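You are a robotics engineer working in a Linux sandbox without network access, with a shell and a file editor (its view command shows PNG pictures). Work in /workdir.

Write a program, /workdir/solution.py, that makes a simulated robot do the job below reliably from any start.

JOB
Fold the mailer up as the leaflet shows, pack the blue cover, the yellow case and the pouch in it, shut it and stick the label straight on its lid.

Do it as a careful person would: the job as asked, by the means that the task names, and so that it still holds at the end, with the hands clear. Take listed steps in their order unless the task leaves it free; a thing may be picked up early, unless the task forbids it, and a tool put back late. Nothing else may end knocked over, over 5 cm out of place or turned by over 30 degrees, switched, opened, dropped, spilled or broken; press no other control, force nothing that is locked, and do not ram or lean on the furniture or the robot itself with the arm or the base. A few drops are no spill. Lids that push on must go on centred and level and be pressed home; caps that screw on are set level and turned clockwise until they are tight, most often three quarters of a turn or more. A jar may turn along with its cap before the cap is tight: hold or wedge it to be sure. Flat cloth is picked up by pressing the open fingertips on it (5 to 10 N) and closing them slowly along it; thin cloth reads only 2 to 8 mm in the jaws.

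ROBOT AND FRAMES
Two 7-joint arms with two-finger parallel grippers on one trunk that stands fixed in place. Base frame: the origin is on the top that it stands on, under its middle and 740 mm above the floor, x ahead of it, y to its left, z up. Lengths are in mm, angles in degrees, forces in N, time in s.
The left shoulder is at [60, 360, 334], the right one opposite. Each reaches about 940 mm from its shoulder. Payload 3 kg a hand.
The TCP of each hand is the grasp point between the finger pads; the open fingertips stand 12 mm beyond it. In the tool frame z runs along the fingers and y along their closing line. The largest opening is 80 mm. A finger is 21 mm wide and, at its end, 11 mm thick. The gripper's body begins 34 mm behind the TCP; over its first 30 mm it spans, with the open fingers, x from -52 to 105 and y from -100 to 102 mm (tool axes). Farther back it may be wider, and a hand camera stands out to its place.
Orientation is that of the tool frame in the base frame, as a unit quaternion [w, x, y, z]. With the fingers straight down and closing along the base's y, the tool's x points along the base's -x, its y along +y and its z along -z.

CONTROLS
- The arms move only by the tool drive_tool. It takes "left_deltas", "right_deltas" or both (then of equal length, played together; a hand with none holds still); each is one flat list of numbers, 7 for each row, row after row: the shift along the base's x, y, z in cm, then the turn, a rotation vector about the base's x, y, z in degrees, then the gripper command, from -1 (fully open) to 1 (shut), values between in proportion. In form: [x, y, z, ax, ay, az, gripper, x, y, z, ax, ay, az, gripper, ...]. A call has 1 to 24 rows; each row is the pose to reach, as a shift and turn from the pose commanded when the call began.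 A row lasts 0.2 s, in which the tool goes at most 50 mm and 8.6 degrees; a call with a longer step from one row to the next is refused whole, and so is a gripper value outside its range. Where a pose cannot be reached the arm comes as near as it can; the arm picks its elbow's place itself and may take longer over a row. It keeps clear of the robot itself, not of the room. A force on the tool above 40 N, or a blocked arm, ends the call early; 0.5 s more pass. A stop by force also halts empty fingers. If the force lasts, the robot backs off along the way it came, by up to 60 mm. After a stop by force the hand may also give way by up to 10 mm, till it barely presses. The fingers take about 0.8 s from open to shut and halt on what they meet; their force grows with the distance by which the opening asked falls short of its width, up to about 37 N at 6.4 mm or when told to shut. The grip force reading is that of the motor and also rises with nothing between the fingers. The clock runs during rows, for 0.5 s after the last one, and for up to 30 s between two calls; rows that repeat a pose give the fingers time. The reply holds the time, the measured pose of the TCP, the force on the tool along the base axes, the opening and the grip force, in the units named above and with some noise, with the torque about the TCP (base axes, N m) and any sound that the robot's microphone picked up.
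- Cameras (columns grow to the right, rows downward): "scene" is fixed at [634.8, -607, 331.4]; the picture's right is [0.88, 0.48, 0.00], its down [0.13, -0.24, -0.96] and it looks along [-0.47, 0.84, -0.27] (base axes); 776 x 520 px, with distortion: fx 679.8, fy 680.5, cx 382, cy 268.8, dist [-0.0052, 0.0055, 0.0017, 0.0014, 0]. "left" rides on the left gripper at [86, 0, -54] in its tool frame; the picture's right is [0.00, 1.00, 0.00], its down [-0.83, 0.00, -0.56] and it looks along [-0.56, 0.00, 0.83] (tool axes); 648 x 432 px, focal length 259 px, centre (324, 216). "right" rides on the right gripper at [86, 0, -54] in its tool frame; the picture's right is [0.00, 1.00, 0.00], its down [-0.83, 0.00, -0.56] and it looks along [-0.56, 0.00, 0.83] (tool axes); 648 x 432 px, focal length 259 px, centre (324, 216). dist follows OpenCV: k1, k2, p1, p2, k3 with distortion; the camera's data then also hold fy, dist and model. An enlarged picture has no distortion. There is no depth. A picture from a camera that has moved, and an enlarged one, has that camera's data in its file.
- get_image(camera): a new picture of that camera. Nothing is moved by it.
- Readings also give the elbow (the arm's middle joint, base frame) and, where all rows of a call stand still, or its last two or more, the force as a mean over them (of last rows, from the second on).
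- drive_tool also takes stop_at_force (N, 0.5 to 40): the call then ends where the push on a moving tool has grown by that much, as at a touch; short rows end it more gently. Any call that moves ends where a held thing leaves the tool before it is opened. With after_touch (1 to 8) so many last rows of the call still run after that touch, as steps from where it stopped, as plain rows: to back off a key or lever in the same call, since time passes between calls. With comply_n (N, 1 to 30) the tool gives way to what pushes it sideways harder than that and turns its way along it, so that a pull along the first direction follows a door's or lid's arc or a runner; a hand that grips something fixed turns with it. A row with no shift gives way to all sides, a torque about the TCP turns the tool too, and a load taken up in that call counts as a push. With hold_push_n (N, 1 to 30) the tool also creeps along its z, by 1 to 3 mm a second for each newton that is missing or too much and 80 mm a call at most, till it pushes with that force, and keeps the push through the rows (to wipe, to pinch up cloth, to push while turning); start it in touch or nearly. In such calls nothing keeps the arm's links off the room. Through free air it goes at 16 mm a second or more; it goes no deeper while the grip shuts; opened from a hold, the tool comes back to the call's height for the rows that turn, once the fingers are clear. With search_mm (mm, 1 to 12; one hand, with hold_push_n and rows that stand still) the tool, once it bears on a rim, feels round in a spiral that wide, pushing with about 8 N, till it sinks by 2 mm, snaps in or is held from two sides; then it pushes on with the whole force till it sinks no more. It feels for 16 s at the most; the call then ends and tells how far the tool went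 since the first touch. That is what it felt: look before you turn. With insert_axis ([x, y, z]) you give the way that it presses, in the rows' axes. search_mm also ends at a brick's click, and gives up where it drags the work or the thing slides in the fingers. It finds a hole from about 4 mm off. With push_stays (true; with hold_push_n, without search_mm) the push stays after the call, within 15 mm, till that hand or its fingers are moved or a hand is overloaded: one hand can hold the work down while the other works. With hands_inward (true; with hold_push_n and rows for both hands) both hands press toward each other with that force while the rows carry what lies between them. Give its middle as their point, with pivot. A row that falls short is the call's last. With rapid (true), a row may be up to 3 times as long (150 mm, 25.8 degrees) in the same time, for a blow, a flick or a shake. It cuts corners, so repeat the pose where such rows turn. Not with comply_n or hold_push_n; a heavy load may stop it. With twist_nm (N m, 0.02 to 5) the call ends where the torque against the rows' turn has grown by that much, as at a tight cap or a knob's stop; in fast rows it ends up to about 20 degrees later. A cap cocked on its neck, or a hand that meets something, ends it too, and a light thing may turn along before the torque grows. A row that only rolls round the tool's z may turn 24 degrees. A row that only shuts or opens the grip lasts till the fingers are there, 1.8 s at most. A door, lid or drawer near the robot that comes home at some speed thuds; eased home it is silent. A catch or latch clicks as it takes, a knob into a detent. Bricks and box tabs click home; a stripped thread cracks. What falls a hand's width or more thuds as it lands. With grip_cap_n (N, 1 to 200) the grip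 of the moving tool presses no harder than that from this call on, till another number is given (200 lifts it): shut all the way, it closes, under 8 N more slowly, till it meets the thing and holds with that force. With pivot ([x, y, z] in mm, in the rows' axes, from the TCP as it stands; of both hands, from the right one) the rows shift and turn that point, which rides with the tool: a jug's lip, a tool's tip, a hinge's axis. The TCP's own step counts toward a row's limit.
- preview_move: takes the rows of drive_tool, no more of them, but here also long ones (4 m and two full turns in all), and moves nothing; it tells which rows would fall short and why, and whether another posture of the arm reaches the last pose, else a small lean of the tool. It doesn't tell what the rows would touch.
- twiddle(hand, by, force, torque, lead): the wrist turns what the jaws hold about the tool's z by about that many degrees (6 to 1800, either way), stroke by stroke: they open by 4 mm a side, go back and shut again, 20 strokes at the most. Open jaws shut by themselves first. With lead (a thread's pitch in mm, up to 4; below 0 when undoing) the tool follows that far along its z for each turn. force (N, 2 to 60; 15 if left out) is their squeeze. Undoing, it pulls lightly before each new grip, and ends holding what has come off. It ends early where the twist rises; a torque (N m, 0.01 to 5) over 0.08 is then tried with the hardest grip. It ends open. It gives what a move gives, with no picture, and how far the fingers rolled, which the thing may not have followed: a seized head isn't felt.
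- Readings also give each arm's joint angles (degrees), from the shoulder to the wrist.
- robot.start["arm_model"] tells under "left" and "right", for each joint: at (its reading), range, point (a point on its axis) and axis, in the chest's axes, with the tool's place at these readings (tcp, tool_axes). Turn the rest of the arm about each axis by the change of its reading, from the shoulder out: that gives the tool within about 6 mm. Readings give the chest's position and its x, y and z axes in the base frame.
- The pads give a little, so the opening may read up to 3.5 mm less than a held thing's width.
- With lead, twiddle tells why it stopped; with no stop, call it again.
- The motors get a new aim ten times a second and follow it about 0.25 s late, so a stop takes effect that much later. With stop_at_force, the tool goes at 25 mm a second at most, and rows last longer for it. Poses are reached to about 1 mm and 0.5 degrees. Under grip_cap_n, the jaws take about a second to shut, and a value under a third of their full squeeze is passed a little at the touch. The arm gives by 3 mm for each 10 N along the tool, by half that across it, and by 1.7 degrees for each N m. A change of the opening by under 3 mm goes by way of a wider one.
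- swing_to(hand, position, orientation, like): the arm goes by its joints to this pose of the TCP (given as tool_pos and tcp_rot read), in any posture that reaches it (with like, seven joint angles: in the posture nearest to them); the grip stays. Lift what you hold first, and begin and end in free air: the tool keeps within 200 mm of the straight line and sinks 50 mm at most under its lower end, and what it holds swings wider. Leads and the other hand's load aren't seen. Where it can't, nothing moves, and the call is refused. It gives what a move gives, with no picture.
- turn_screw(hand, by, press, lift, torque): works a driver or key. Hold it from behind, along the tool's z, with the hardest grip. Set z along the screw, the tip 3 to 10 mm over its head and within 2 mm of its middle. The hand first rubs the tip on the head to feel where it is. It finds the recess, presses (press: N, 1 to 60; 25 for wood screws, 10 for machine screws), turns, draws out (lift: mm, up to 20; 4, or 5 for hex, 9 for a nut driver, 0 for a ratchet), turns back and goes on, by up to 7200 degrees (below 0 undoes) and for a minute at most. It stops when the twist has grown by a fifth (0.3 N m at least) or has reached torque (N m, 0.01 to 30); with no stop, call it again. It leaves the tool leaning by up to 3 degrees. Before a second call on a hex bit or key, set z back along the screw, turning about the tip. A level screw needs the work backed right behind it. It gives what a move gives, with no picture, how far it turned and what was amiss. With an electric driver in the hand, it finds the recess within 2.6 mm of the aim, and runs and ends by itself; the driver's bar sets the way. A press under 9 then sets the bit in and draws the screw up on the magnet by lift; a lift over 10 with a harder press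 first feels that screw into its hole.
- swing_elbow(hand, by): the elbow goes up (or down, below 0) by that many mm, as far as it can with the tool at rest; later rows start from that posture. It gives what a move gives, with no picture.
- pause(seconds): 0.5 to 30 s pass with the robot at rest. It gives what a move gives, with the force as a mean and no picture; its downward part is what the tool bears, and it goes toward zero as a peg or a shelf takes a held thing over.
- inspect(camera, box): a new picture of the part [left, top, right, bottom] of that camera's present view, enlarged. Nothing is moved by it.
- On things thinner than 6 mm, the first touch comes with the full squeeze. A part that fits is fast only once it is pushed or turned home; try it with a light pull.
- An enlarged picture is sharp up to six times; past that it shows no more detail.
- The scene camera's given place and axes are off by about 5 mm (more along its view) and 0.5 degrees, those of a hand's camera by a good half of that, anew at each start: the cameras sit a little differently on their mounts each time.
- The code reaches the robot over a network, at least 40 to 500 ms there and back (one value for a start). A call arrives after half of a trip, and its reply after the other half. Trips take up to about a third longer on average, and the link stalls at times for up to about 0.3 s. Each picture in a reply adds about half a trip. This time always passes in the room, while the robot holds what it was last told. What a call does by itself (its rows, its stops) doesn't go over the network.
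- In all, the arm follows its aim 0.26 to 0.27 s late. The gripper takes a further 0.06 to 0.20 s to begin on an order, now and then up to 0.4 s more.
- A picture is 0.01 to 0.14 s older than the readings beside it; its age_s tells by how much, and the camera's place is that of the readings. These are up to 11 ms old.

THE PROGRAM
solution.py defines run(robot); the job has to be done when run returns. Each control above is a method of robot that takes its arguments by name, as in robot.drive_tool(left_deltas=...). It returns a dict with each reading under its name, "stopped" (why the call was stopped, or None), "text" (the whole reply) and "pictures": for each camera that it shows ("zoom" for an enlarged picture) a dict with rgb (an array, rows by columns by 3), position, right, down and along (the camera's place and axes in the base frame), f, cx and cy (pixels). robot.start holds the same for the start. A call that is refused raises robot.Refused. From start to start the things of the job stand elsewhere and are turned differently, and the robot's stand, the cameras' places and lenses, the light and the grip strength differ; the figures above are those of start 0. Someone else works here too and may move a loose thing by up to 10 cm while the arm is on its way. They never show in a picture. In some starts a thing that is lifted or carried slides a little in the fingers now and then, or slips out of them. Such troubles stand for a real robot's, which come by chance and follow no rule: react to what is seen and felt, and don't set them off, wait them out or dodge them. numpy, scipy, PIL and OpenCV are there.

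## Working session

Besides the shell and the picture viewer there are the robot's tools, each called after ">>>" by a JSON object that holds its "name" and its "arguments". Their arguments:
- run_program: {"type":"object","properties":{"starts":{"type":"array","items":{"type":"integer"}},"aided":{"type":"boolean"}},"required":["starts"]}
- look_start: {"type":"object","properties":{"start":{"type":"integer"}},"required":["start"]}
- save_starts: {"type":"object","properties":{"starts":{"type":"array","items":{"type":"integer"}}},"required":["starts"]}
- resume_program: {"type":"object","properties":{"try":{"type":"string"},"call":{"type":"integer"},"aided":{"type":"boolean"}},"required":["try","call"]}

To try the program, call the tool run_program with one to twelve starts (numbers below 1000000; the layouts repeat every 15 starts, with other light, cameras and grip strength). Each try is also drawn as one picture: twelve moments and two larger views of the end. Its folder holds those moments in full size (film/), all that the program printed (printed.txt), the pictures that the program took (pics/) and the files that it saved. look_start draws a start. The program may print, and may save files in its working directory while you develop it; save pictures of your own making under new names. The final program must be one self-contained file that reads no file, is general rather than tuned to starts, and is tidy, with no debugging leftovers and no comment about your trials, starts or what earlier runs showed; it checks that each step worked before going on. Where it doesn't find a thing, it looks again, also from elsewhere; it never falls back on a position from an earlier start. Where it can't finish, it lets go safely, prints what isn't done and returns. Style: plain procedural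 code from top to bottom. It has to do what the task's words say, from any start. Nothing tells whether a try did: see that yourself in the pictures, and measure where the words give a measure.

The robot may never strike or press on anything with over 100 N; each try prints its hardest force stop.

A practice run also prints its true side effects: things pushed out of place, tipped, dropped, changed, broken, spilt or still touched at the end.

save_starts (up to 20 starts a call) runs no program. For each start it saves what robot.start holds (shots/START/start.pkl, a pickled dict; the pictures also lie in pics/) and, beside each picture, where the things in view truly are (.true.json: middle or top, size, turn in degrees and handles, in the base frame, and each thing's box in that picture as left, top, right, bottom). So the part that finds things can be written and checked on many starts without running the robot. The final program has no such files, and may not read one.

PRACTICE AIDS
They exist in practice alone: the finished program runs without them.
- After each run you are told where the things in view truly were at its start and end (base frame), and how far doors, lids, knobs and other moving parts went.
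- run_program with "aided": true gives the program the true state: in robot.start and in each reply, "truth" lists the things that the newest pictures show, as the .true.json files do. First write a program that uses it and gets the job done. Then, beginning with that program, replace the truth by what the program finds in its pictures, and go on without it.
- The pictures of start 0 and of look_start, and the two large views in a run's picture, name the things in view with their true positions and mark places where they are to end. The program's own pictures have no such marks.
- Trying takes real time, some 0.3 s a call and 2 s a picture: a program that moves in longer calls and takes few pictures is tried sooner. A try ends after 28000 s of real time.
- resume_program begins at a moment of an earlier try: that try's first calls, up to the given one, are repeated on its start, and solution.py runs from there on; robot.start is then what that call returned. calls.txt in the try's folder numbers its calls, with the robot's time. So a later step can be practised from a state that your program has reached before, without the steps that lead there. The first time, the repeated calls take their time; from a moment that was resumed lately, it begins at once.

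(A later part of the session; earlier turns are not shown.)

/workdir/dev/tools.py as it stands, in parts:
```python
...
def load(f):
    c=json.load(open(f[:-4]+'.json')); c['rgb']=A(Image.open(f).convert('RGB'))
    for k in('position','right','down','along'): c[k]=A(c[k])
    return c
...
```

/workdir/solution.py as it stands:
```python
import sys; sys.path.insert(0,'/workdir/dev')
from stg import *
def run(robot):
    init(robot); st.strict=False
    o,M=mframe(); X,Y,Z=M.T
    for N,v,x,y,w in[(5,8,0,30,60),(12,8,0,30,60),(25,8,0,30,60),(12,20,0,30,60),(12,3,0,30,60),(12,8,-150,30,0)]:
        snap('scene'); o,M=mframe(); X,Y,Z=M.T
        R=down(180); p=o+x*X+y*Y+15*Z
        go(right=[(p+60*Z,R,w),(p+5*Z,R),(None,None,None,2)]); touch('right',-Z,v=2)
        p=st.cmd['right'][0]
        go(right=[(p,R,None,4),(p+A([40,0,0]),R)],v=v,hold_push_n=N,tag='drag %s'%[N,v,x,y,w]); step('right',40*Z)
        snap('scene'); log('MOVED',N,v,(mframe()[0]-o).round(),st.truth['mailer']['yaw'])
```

View /tmp/a.png

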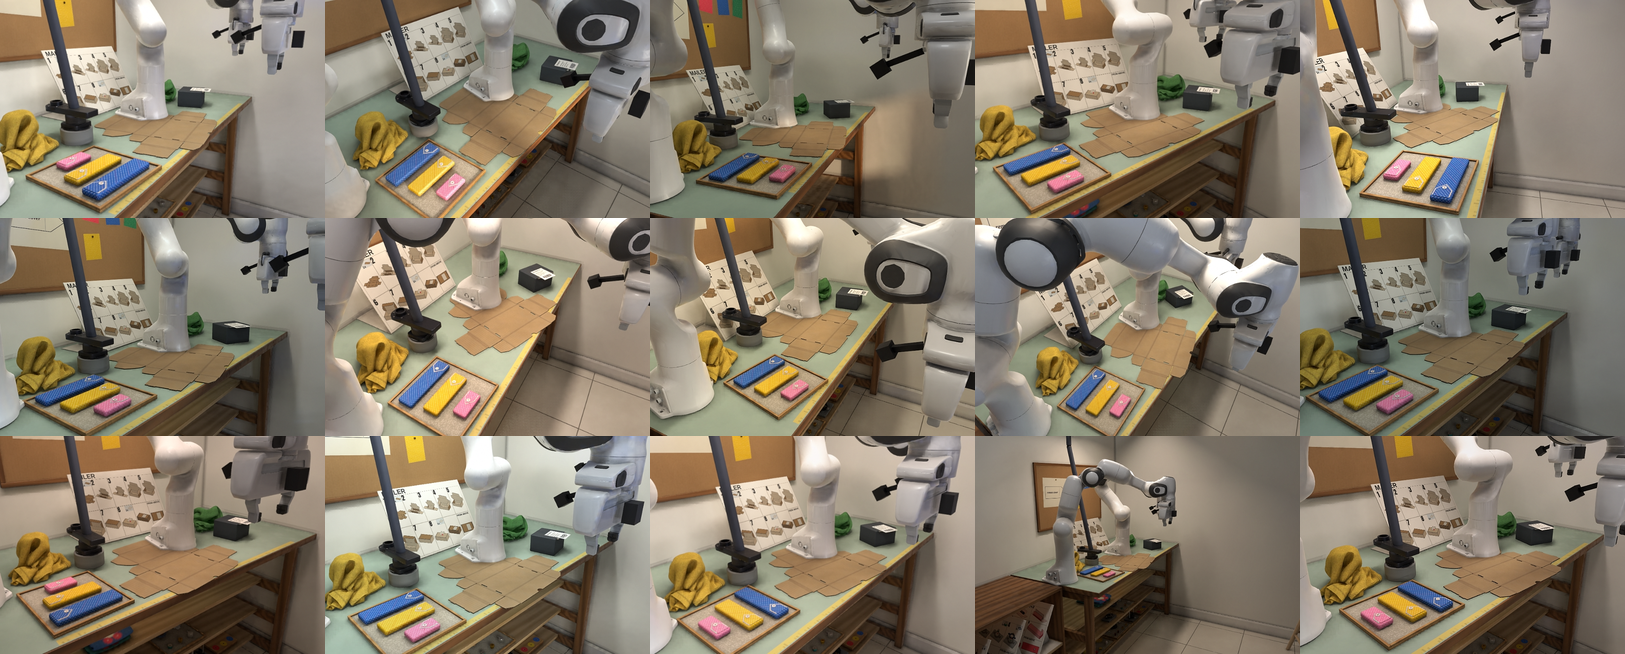

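```bash
cd /workdir
grep -E 'F90|squeeze|press|w85|down|150|pause' runs/043_start11/log.txt -A1 | grep -v '^--' | sed -E 's/\| [LR] \[[^|]*//g' | tr '\n' ' ' | sed -E 's/\[([0-9]+) t/\n[\1 t/g; s/ +/ /g' | cut -c1-220 | head -30; cat runs/043_start11/solution.py; cat runs/045_start11/solution.py; cat runs/049_start11/solution.py; python3 - <<'E'
import json
d=json.load(open('/workdir/shots/11/pics/000_scene.true.json')); d=d if isinstance(d,list) else d.get('things',d)
for t in d: print({k:v for k,v in t.items() if k not in('box',)})
E
```

```text
[5 t249] squeeze M[304, 138, 3] y55 t1 bw=84 fw=85 lbe=90 lfe=90 liw=98 low=90 lwt=81 rbe=142 rfe=87 row=0 rwt=-0 
[6 t255] pause M[303, 138, 3] y55 t1 bw=84 fw=86 lbe=90 lfe=90 liw=98 low=90 lwt=81 rbe=137 rfe=87 row=0 rwt=-0 
[11 t269] w85 M[305, 139, 2] y55 t0 fw=84 lbe=90 lfe=90 liw=99 low=90 lwt=80 rbe=87 rfe=87 riw=39 row=75 rwt=22 
[12 t270] w85 M[305, 139, 2] y55 t0 fw=84 lbe=90 lfe=90 liw=99 low=90 lwt=80 rbe=88 rfe=88 riw=40 row=81 rwt=22 
[13 t273] down M[305, 139, 2] y55 t0 fw=84 lbe=90 lfe=90 liw=99 low=90 lwt=80 rbe=89 rfe=89 riw=119 row=89 rwt=22 
[16 t280] press15 M[266, 159, 2] y57 t0 fw=84 lbe=90 lfe=90 liw=99 low=90 lwt=80 rbe=90 rfe=90 riw=130 row=90 rwt=30 
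[18 t286] press28 M[266, 159, 2] y57 t0 fw=85 lbe=90 lfe=90 liw=99 low=90 lwt=80 rbe=90 rfe=90 riw=100 row=90 rwt=80 
import sys; sys.path.insert(0,'/workdir/dev')
from stg import *
def run(robot):
    init(robot); st.scene=scene_of(11); st.grip['right']=0; st.grip['left']=40
    step('right',-4*Z,n=3)
    o,M=mframe()
    ear('left',o,M,1,1,84)
    wall('left',o,M,1,[25,17,-34,136,37,61,-73],1,-35,(265,160,58)); snap('scene')
import sys; sys.path.insert(0,'/workdir/dev')
from stg import *
def run(robot):
    init(robot); st.scene=scene_of(11); st.grip['right']=0; st.grip['left']=40
    o,M=mframe()
    o,M=wall('left',o,M,1,[25,17,-34,136,37,61,-73],1,-35,(265,160,58))
    up_from_wall('left')
    o,M=slide('right',o,M,[(310,140,48)])
    wing('left',o,M,1,[9,38,-25,128,67,88,10]); snap('scene')
import sys; sys.path.insert(0,'/workdir/dev')
from stg import *
def run(robot):
    init(robot); st.scene=scene_of(11); st.grip['right']=0; st.grip['left']=0
    snap('left')
    o,M=mframe(); X,Y,Z=M.T
    zoom('scene',o+95*X+130*Z,70); zoom('scene',o-100*X+30*Y+100*Z,70)
    p,R=lookpose(o-330*X+20*Y+110*Z,0)
    c=o-300*X+20*Y+130*Z; R=frame(X*cd(25)+Z*sd(25)*0-Z*sd(0),Z); R=frame(X*cd(20)+Z*sd(20),Z)
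    R=frame(X*cd(10)-Z*sd(10),Z); p=o-200*X-20*Y+110*Z
    swing('right',p,R); snap('right')
{'name': 'mailer', 'centre': [254.0, 264.0, 2.0], 'size': [216.0, 118.0, 3.0], 'yaw': 91.0, 'tilt': 0, 'foot_top_z': [0.0, 3.0]}
{'name': 'blue cover', 'centre': [135.0, -120.0, 14.0], 'size': [182.0, 50.0, 16.0], 'yaw': 88.0, 'tilt': 0, 'foot_top_z': [6.0, 22.0]}
{'name': 'mailer inside', 'top': [250.0, 263.0, 3.0], 'size': [172.0, 91.0], 'yaw': 91.0}
{'name': 'yellow case', 'centre': [212.0, -122.0, 14.0], 'size': [150.0, 50.0, 16.0], 'yaw': 88.0, 'tilt': 0, 'foot_top_z': [6.0, 22.0]}
{'name': 'pouch', 'centre': [285.0, -124.0, 14.0], 'size': [84.0, 42.0, 16.0], 'yaw': 88.0, 'tilt': 0, 'foot_top_z': [6.0, 22.0]}
{'name': 'label', 'centre': [233.0, 601.0, 75.0], 'size': [70.0, 90.0, 0.0], 'yaw': 101.0, 'tilt': 0, 'foot_top_z': [74.0, 76.0]}
{'name': 'mailer right front ear', 'centre': [341.0, 397.0, 2.0], 'handles': [[336.0, 417.0, 2.0]], 'moves': 'turns', 'axis': [1.0, 0.02, 0.0], 'pivot': [343.0, 370.0, 2.0], 'now': -0.0, 'shut_open': [90.0, 0.0]}
{'name': 'mailer right inner wall', 'centre': [250.0, 473.0, 2.0], 'handles': [[250.0, 496.0, 2.0]], 'moves': 'turns', 'axis': [1.0, 0.02, 0.0], 'pivot': [251.0, 442.0, 2.0], 'now': 0.0, 'shut_open': [90.0, 0.0]}
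{'name': 'mailer right wall top', 'centre': [251.0, 438.0, 2.0], 'moves': 'turns', 'axis': [1.0, 0.02, 0.0], 'pivot': [251.0, 435.0, 2.0], 'now': 0.0, 'shut_open': [90.0, 0.0]}
{'name': 'mailer right outer wall', 'centre': [251.0, 403.0, 2.0], 'moves': 'turns', 'axis': [1.0, 0.02, 0.0], 'pivot': [252.0, 372.0, 2.0], 'now': -0.0, 'shut_open': [90.0, 0.0]}
{'name': 'mailer front wall', 'centre': [345.0, 265.0, 2.0], 'moves': 'turns', 'axis': [0.02, -1.0, 0.0], 'pivot': [313.0, 265.0, 2.0], 'now': -0.0, 'shut_open': [90.0, 0.0]}
{'name': 'label feeder', 'centre': [196.0, 594.0, 38.0], 'size': [120.0, 118.0, 75.0], 'yaw': 101.0, 'tilt': 0, 'foot_top_z': [0.0, 75.0]}
{'name': 'mailer left front ear', 'centre': [346.0, 134.0, 2.0], 'handles': [[343.0, 113.0, 2.0]], 'moves': 'turns', 'axis': [-1.0, -0.02, 0.0], 'pivot': [348.0, 161.0, 2.0], 'now': -0.0, 'shut_open': [90.0, 0.0]}
{'name': 'mailer right back ear', 'centre': [162.0, 393.0, 2.0], 'handles': [[166.0, 414.0, 2.0]], 'moves': 'turns', 'axis': [1.0, 0.02, 0.0], 'pivot': [161.0, 366.0, 2.0], 'now': 0.0, 'shut_open': [90.0, 0.0]}
```

```bash
cd /workdir; ls
```

```text
dev
dry.py
l.sh
m.sh
mont.py
pics
runs
shots
show.sh
solution.py
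start0
```

```bash
cd /workdir; cat dev/lib.py; wc dev/stg.py
```

```text
import numpy as np, json, pickle
from scipy.spatial.transform import Rotation as Rot
from PIL import Image
A=np.array
class S: pass
st=S(); st.strict=True
def unit(v):
    v=A(v,float); return v/np.linalg.norm(v)
def rot(axis,deg): return Rot.from_rotvec(unit(axis)*np.radians(deg)).as_matrix()
def frame(z,x):
    z=unit(z); x=A(x,float); x=unit(x-z*(x@z)); return np.column_stack([x,np.cross(z,x),z])
def az(d): return A([np.cos(np.radians(d)),np.sin(np.radians(d)),0])
def down(psi): return frame([0,0,-1],az(psi))
def meas(h,r=None):
    r=r or st.r; q=r[h+'_tcp_rot']
    return A(r[h+'_tool_pos'],float),Rot.from_quat([q[1],q[2],q[3],q[0]]).as_matrix()
def init(robot):
    st.robot=robot; st.r=robot.start; st.cmd={}; st.grip={}; st.truth={}; st.bias={}; st.n=0; st.log=open('log.txt','a')
    if 'left_tool_pos' not in st.r: st.r=robot.pause(seconds=0.5)
    for h in('left','right'):
        st.cmd[h]=meas(h); w=st.r[h+'_width']; st.grip[h]=0 if st.r[h+'_gripper_force']>8 else w
    take(st.r)
def log(*a):
    print(*a,file=st.log,flush=True)
def take(r):
    if 'left_tool_pos' in r: st.r=r
    for t in r.get('truth') or []: st.truth[t['name']]=t
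    st.seen=[t['name'] for t in r.get('truth') or []]
    st.n+=1
    return r
def angles():
    s=''
    for n in sorted(st.seen):
        t=st.truth[n]
        if 'now' in t: s+=' %s=%.0f'%(''.join(w[0] for w in n.split()[1:])+('t' if 'tuck' in n else ''),t['now'])
    m=st.truth.get('mailer')
    if m: s='M%s y%.0f t%s'%([int(v) for v in m['centre']],m['yaw'],m['tilt'])+s
    return s
def status(tag,hands=('left','right')):
    r=st.r; s='[%d t%.0f] %s'%(st.n-1,r['time'],tag)
    for h in hands:
        f=r.get(h+'_mean force',r[h+'_wrist_force'])
        s+=' | %s %s F%s w%.1f'%(h[0].upper(),np.round(r[h+'_tool_pos'],1).tolist(),np.round(f,1).tolist(),r[h+'_width'])
    if r['stopped']: s+=' STOP:'+('touch' if 'as was asked' in r['stopped'] else r['stopped'][:150])
    extra=[k+':'+str(r[k]) for k in r if not k.startswith(('left_','right_','chest','left joints','right joints','stopped in','stops so far')) and k not in('stopped','text','time','truth','pictures')]
    log(s,' '.join(extra),'\n      ',angles())
def expand(h,wps,v,w):
    p,R=st.cmd[h]; g=st.grip[h]; out=[]
    for wp in wps:
        p1=p if wp[0] is None else A(wp[0],float); R1=R if wp[1] is None else wp[1]
        g1=g if len(wp)<3 or wp[2] is None else wp[2]
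        out.append((p,R,p1,R1,g1,wp[3] if len(wp)>3 else max(1,int(np.ceil(max(np.linalg.norm(p1-p)/v,np.degrees(Rot.from_matrix(R1@R.T).magnitude())/w)-1e-6)))))
        p,R,g=p1,R1,g1
    return out
def go(left=None,right=None,v=40,w=8,tag='',**kw):
    """waypoints (p,R,width[,rows]); both hands are synchronised waypoint by waypoint"""
    W={h:x for h,x in(('left',left),('right',right)) if x}
    seg={h:expand(h,x,v,w) for h,x in W.items()}
    rows={h:[] for h in W}
    for i in range(max(len(s) for s in seg.values())):
        n=max(s[i][5] for s in seg.values() if i<len(s))
        for h,s in seg.items():
            if i>=len(s): rows[h]+=[rows[h][-1]]*n; continue
            p,R,p1,R1,g,_=s[i]; rv=Rot.from_matrix(R1@R.T).as_rotvec()
            rows[h]+=[(p+(p1-p)*k/n,Rot.from_rotvec(rv*k/n).as_matrix()@R,g) for k in range(1,n+1)]
    N=len(next(iter(rows.values()))); a=0; heard=[]
    while a<N:
        args={}
        for h in W:
            p0,R0=st.cmd[h]; p0=p0+st.bias.pop(h,0)
            args[h+'_deltas']=[float(x) for p,R,g in rows[h][a:a+24] for x in [*(p-p0)/10,*np.degrees(Rot.from_matrix(R@R0.T).as_rotvec()),np.clip(1-g/40,-1,1)]]
        r=take(st.robot.drive_tool(**args,**kw)); why=r['stopped'] or ''
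        if 'heard' in r: heard.append(r['heard'])
        for h in W:
            p,R,g=rows[h][a:a+24][-1]; st.grip[h]=g
            pm,Rm=meas(h); f=A(r[h+'_wrist_force'])
            if 'out of reach' in r['text']: log('   REACH',h,np.round(pm-p,1),[l for l in r['text'].split('\n') if 'reach' in l])
            if why or kw.get('hold_push_n') or kw.get('comply_n'): st.cmd[h]=(pm,Rm)
            elif np.linalg.norm(f)<2.5 and np.linalg.norm(pm-p)<6: st.cmd[h]=(p,R); st.bias[h]=0.5*(pm-p)
            else: st.cmd[h]=(p,R)
        status(tag)
        if 'left the tool' in why:
            a+=int(why.split('row ')[1].split()[0]); continue
        if why and not kw.get('stop_at_force') or 'out of reach' in r['text']:
            if st.strict: snap('scene'); raise SystemExit('stopped: '+tag)
        if why: break
        a+=24
    if heard: r['heard']=heard
    return r
def go1(h,wps,**kw): return go(**{h:wps},**kw)
def swing(h,p,R,like=None,tag='swing'):
    q=Rot.from_matrix(R).as_quat()
    kw={} if like is None else {'like':[float(x) for x in like]}
    r=take(st.robot.swing_to(hand=h,position=[float(x) for x in p],orientation=[float(q[3]),*map(float,q[:3])],**kw))
    st.cmd[h]=(A(p,float),R) if np.linalg.norm(meas(h)[0]-p)<3 else meas(h)
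    status(tag+' q=%s'%r[h+'_joint angles'],[h]); return r
def pause(s=0.5,tag='pause'):
    r=take(st.robot.pause(seconds=s)); status(tag); return r
def snap(cam,box=None):
    r=take(st.robot.get_image(camera=cam) if box is None else st.robot.inspect(camera=cam,box=[int(b) for b in box]))
    log('[%d] snap'%(st.n-1),cam,'\n      ',angles())
    return r['pictures'][cam if box is None else 'zoom']
def proj(c,P):
    d=A(P,float)-A(c['position']); z=d@A(c['along'])
    return np.stack([c['cx']+c['f']*(d@A(c['right']))/z,c['cy']+c.get('fy',c['f'])*(d@A(c['down']))/z],-1)
def zoom(cam,P,half):
    c=st.robot.start['pictures'][cam] if cam=='scene' and 'scene' in st.robot.start.get('pictures',{}) else st.scene
    u,v=proj(c,P); d=half*c['f']/np.linalg.norm(A(P)-c['position'])
    return snap(cam,[max(0,u-d),max(0,v-d*.67),min(776,u+d),min(520,v+d*.67)])
def lookpose(c,u,tilt=0):
    """hand pose that puts its camera at c looking straight down, fingers toward azimuth u"""
    uu=az(u); Z=A([0,0,1.])
    R=frame(-0.8267*Z+0.5625*uu,0.5625*Z+0.8267*uu)
    R=rot(np.cross(uu,Z),tilt)@R
    return A(c,float)-R@A([86,0,-54.]),R
def mframe():
    m=st.truth['mailer']; o=A([m['centre'][0],m['centre'][1],0.]); M=rot([0,0,1],m['yaw']); return o,M
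def arc(p,R,c,ax,a0,a1,step=6):
    n=max(1,int(np.ceil(abs(a1-a0)/step)))
    return [(c+rot(ax,a)@(p-c),rot(ax,a)@R,None,1) for a in np.linspace(a0,a1,n+1)[1:]]
def moment(h): 
    return np.round(st.r[h+'_moment'],2).tolist()
Z=A([0,0,1.])
def touch(h,d,dist=15,f=3,v=3):
    p,R=st.cmd[h]; r=go1(h,[(p+unit(d)*dist,R)],v=v,stop_at_force=f,tag='touch'); return bool(r['stopped'])
def step(h,d,v=20,n=None,**kw):
    p,R=st.cmd[h]; return go1(h,[(p+A(d,float),R,None)+((n,) if n else ())],v=v,**kw)
def hold(h,f,n=6):
    p,R=st.cmd[h]; return go1(h,[(p,R,None,n)],hold_push_n=f,push_stays=True,tag='hold')
def sd(a): return np.sin(np.radians(a))
def cd(a): return np.cos(np.radians(a))
def slerp(R0,R1,t): return Rot.from_rotvec(Rot.from_matrix(R1@R0.T).as_rotvec()*np.clip(t,0,1)).as_matrix()@R0
def slide(h,o,M,poses,n=None,**kw):
    """carry the blank at (o,M), held by h, through (x,y,yaw) poses"""
    p,R=st.cmd[h]; pl=M.T@(p-o); Rl=M.T@R; cur=A([o[0],o[1],np.degrees(np.arctan2(M[1,0],M[0,0]))]); w=[]
    for q in poses:
        q=A(q,float); d=q-cur; d[2]=(d[2]+180)%360-180; k=int(max(np.linalg.norm(d[:2])/15,abs(d[2])/4))+1
        for i in range(1,k+1):
            c=cur+d*i/k; Mi=rot(Z,c[2]); w.append((A([c[0],c[1],0])+Mi@pl,Mi@Rl,None,1))
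        cur=cur+d
    go1(h,w,tag='slide',**kw); return A([cur[0],cur[1],0]),rot(Z,cur[2])
def joints(h): return np.round(st.r[h+'_joint angles']).astype(int).tolist()
import pickle
def scene_of(s): return pickle.load(open('/workdir/shots/%d/start.pkl'%s,'rb'))['pictures']['scene']
def tipwp(T,R,w=None,n=None): return (T-12*R[:,2],R,w)+((n,) if n else ())
  371  1003 23136 dev/stg.py
```

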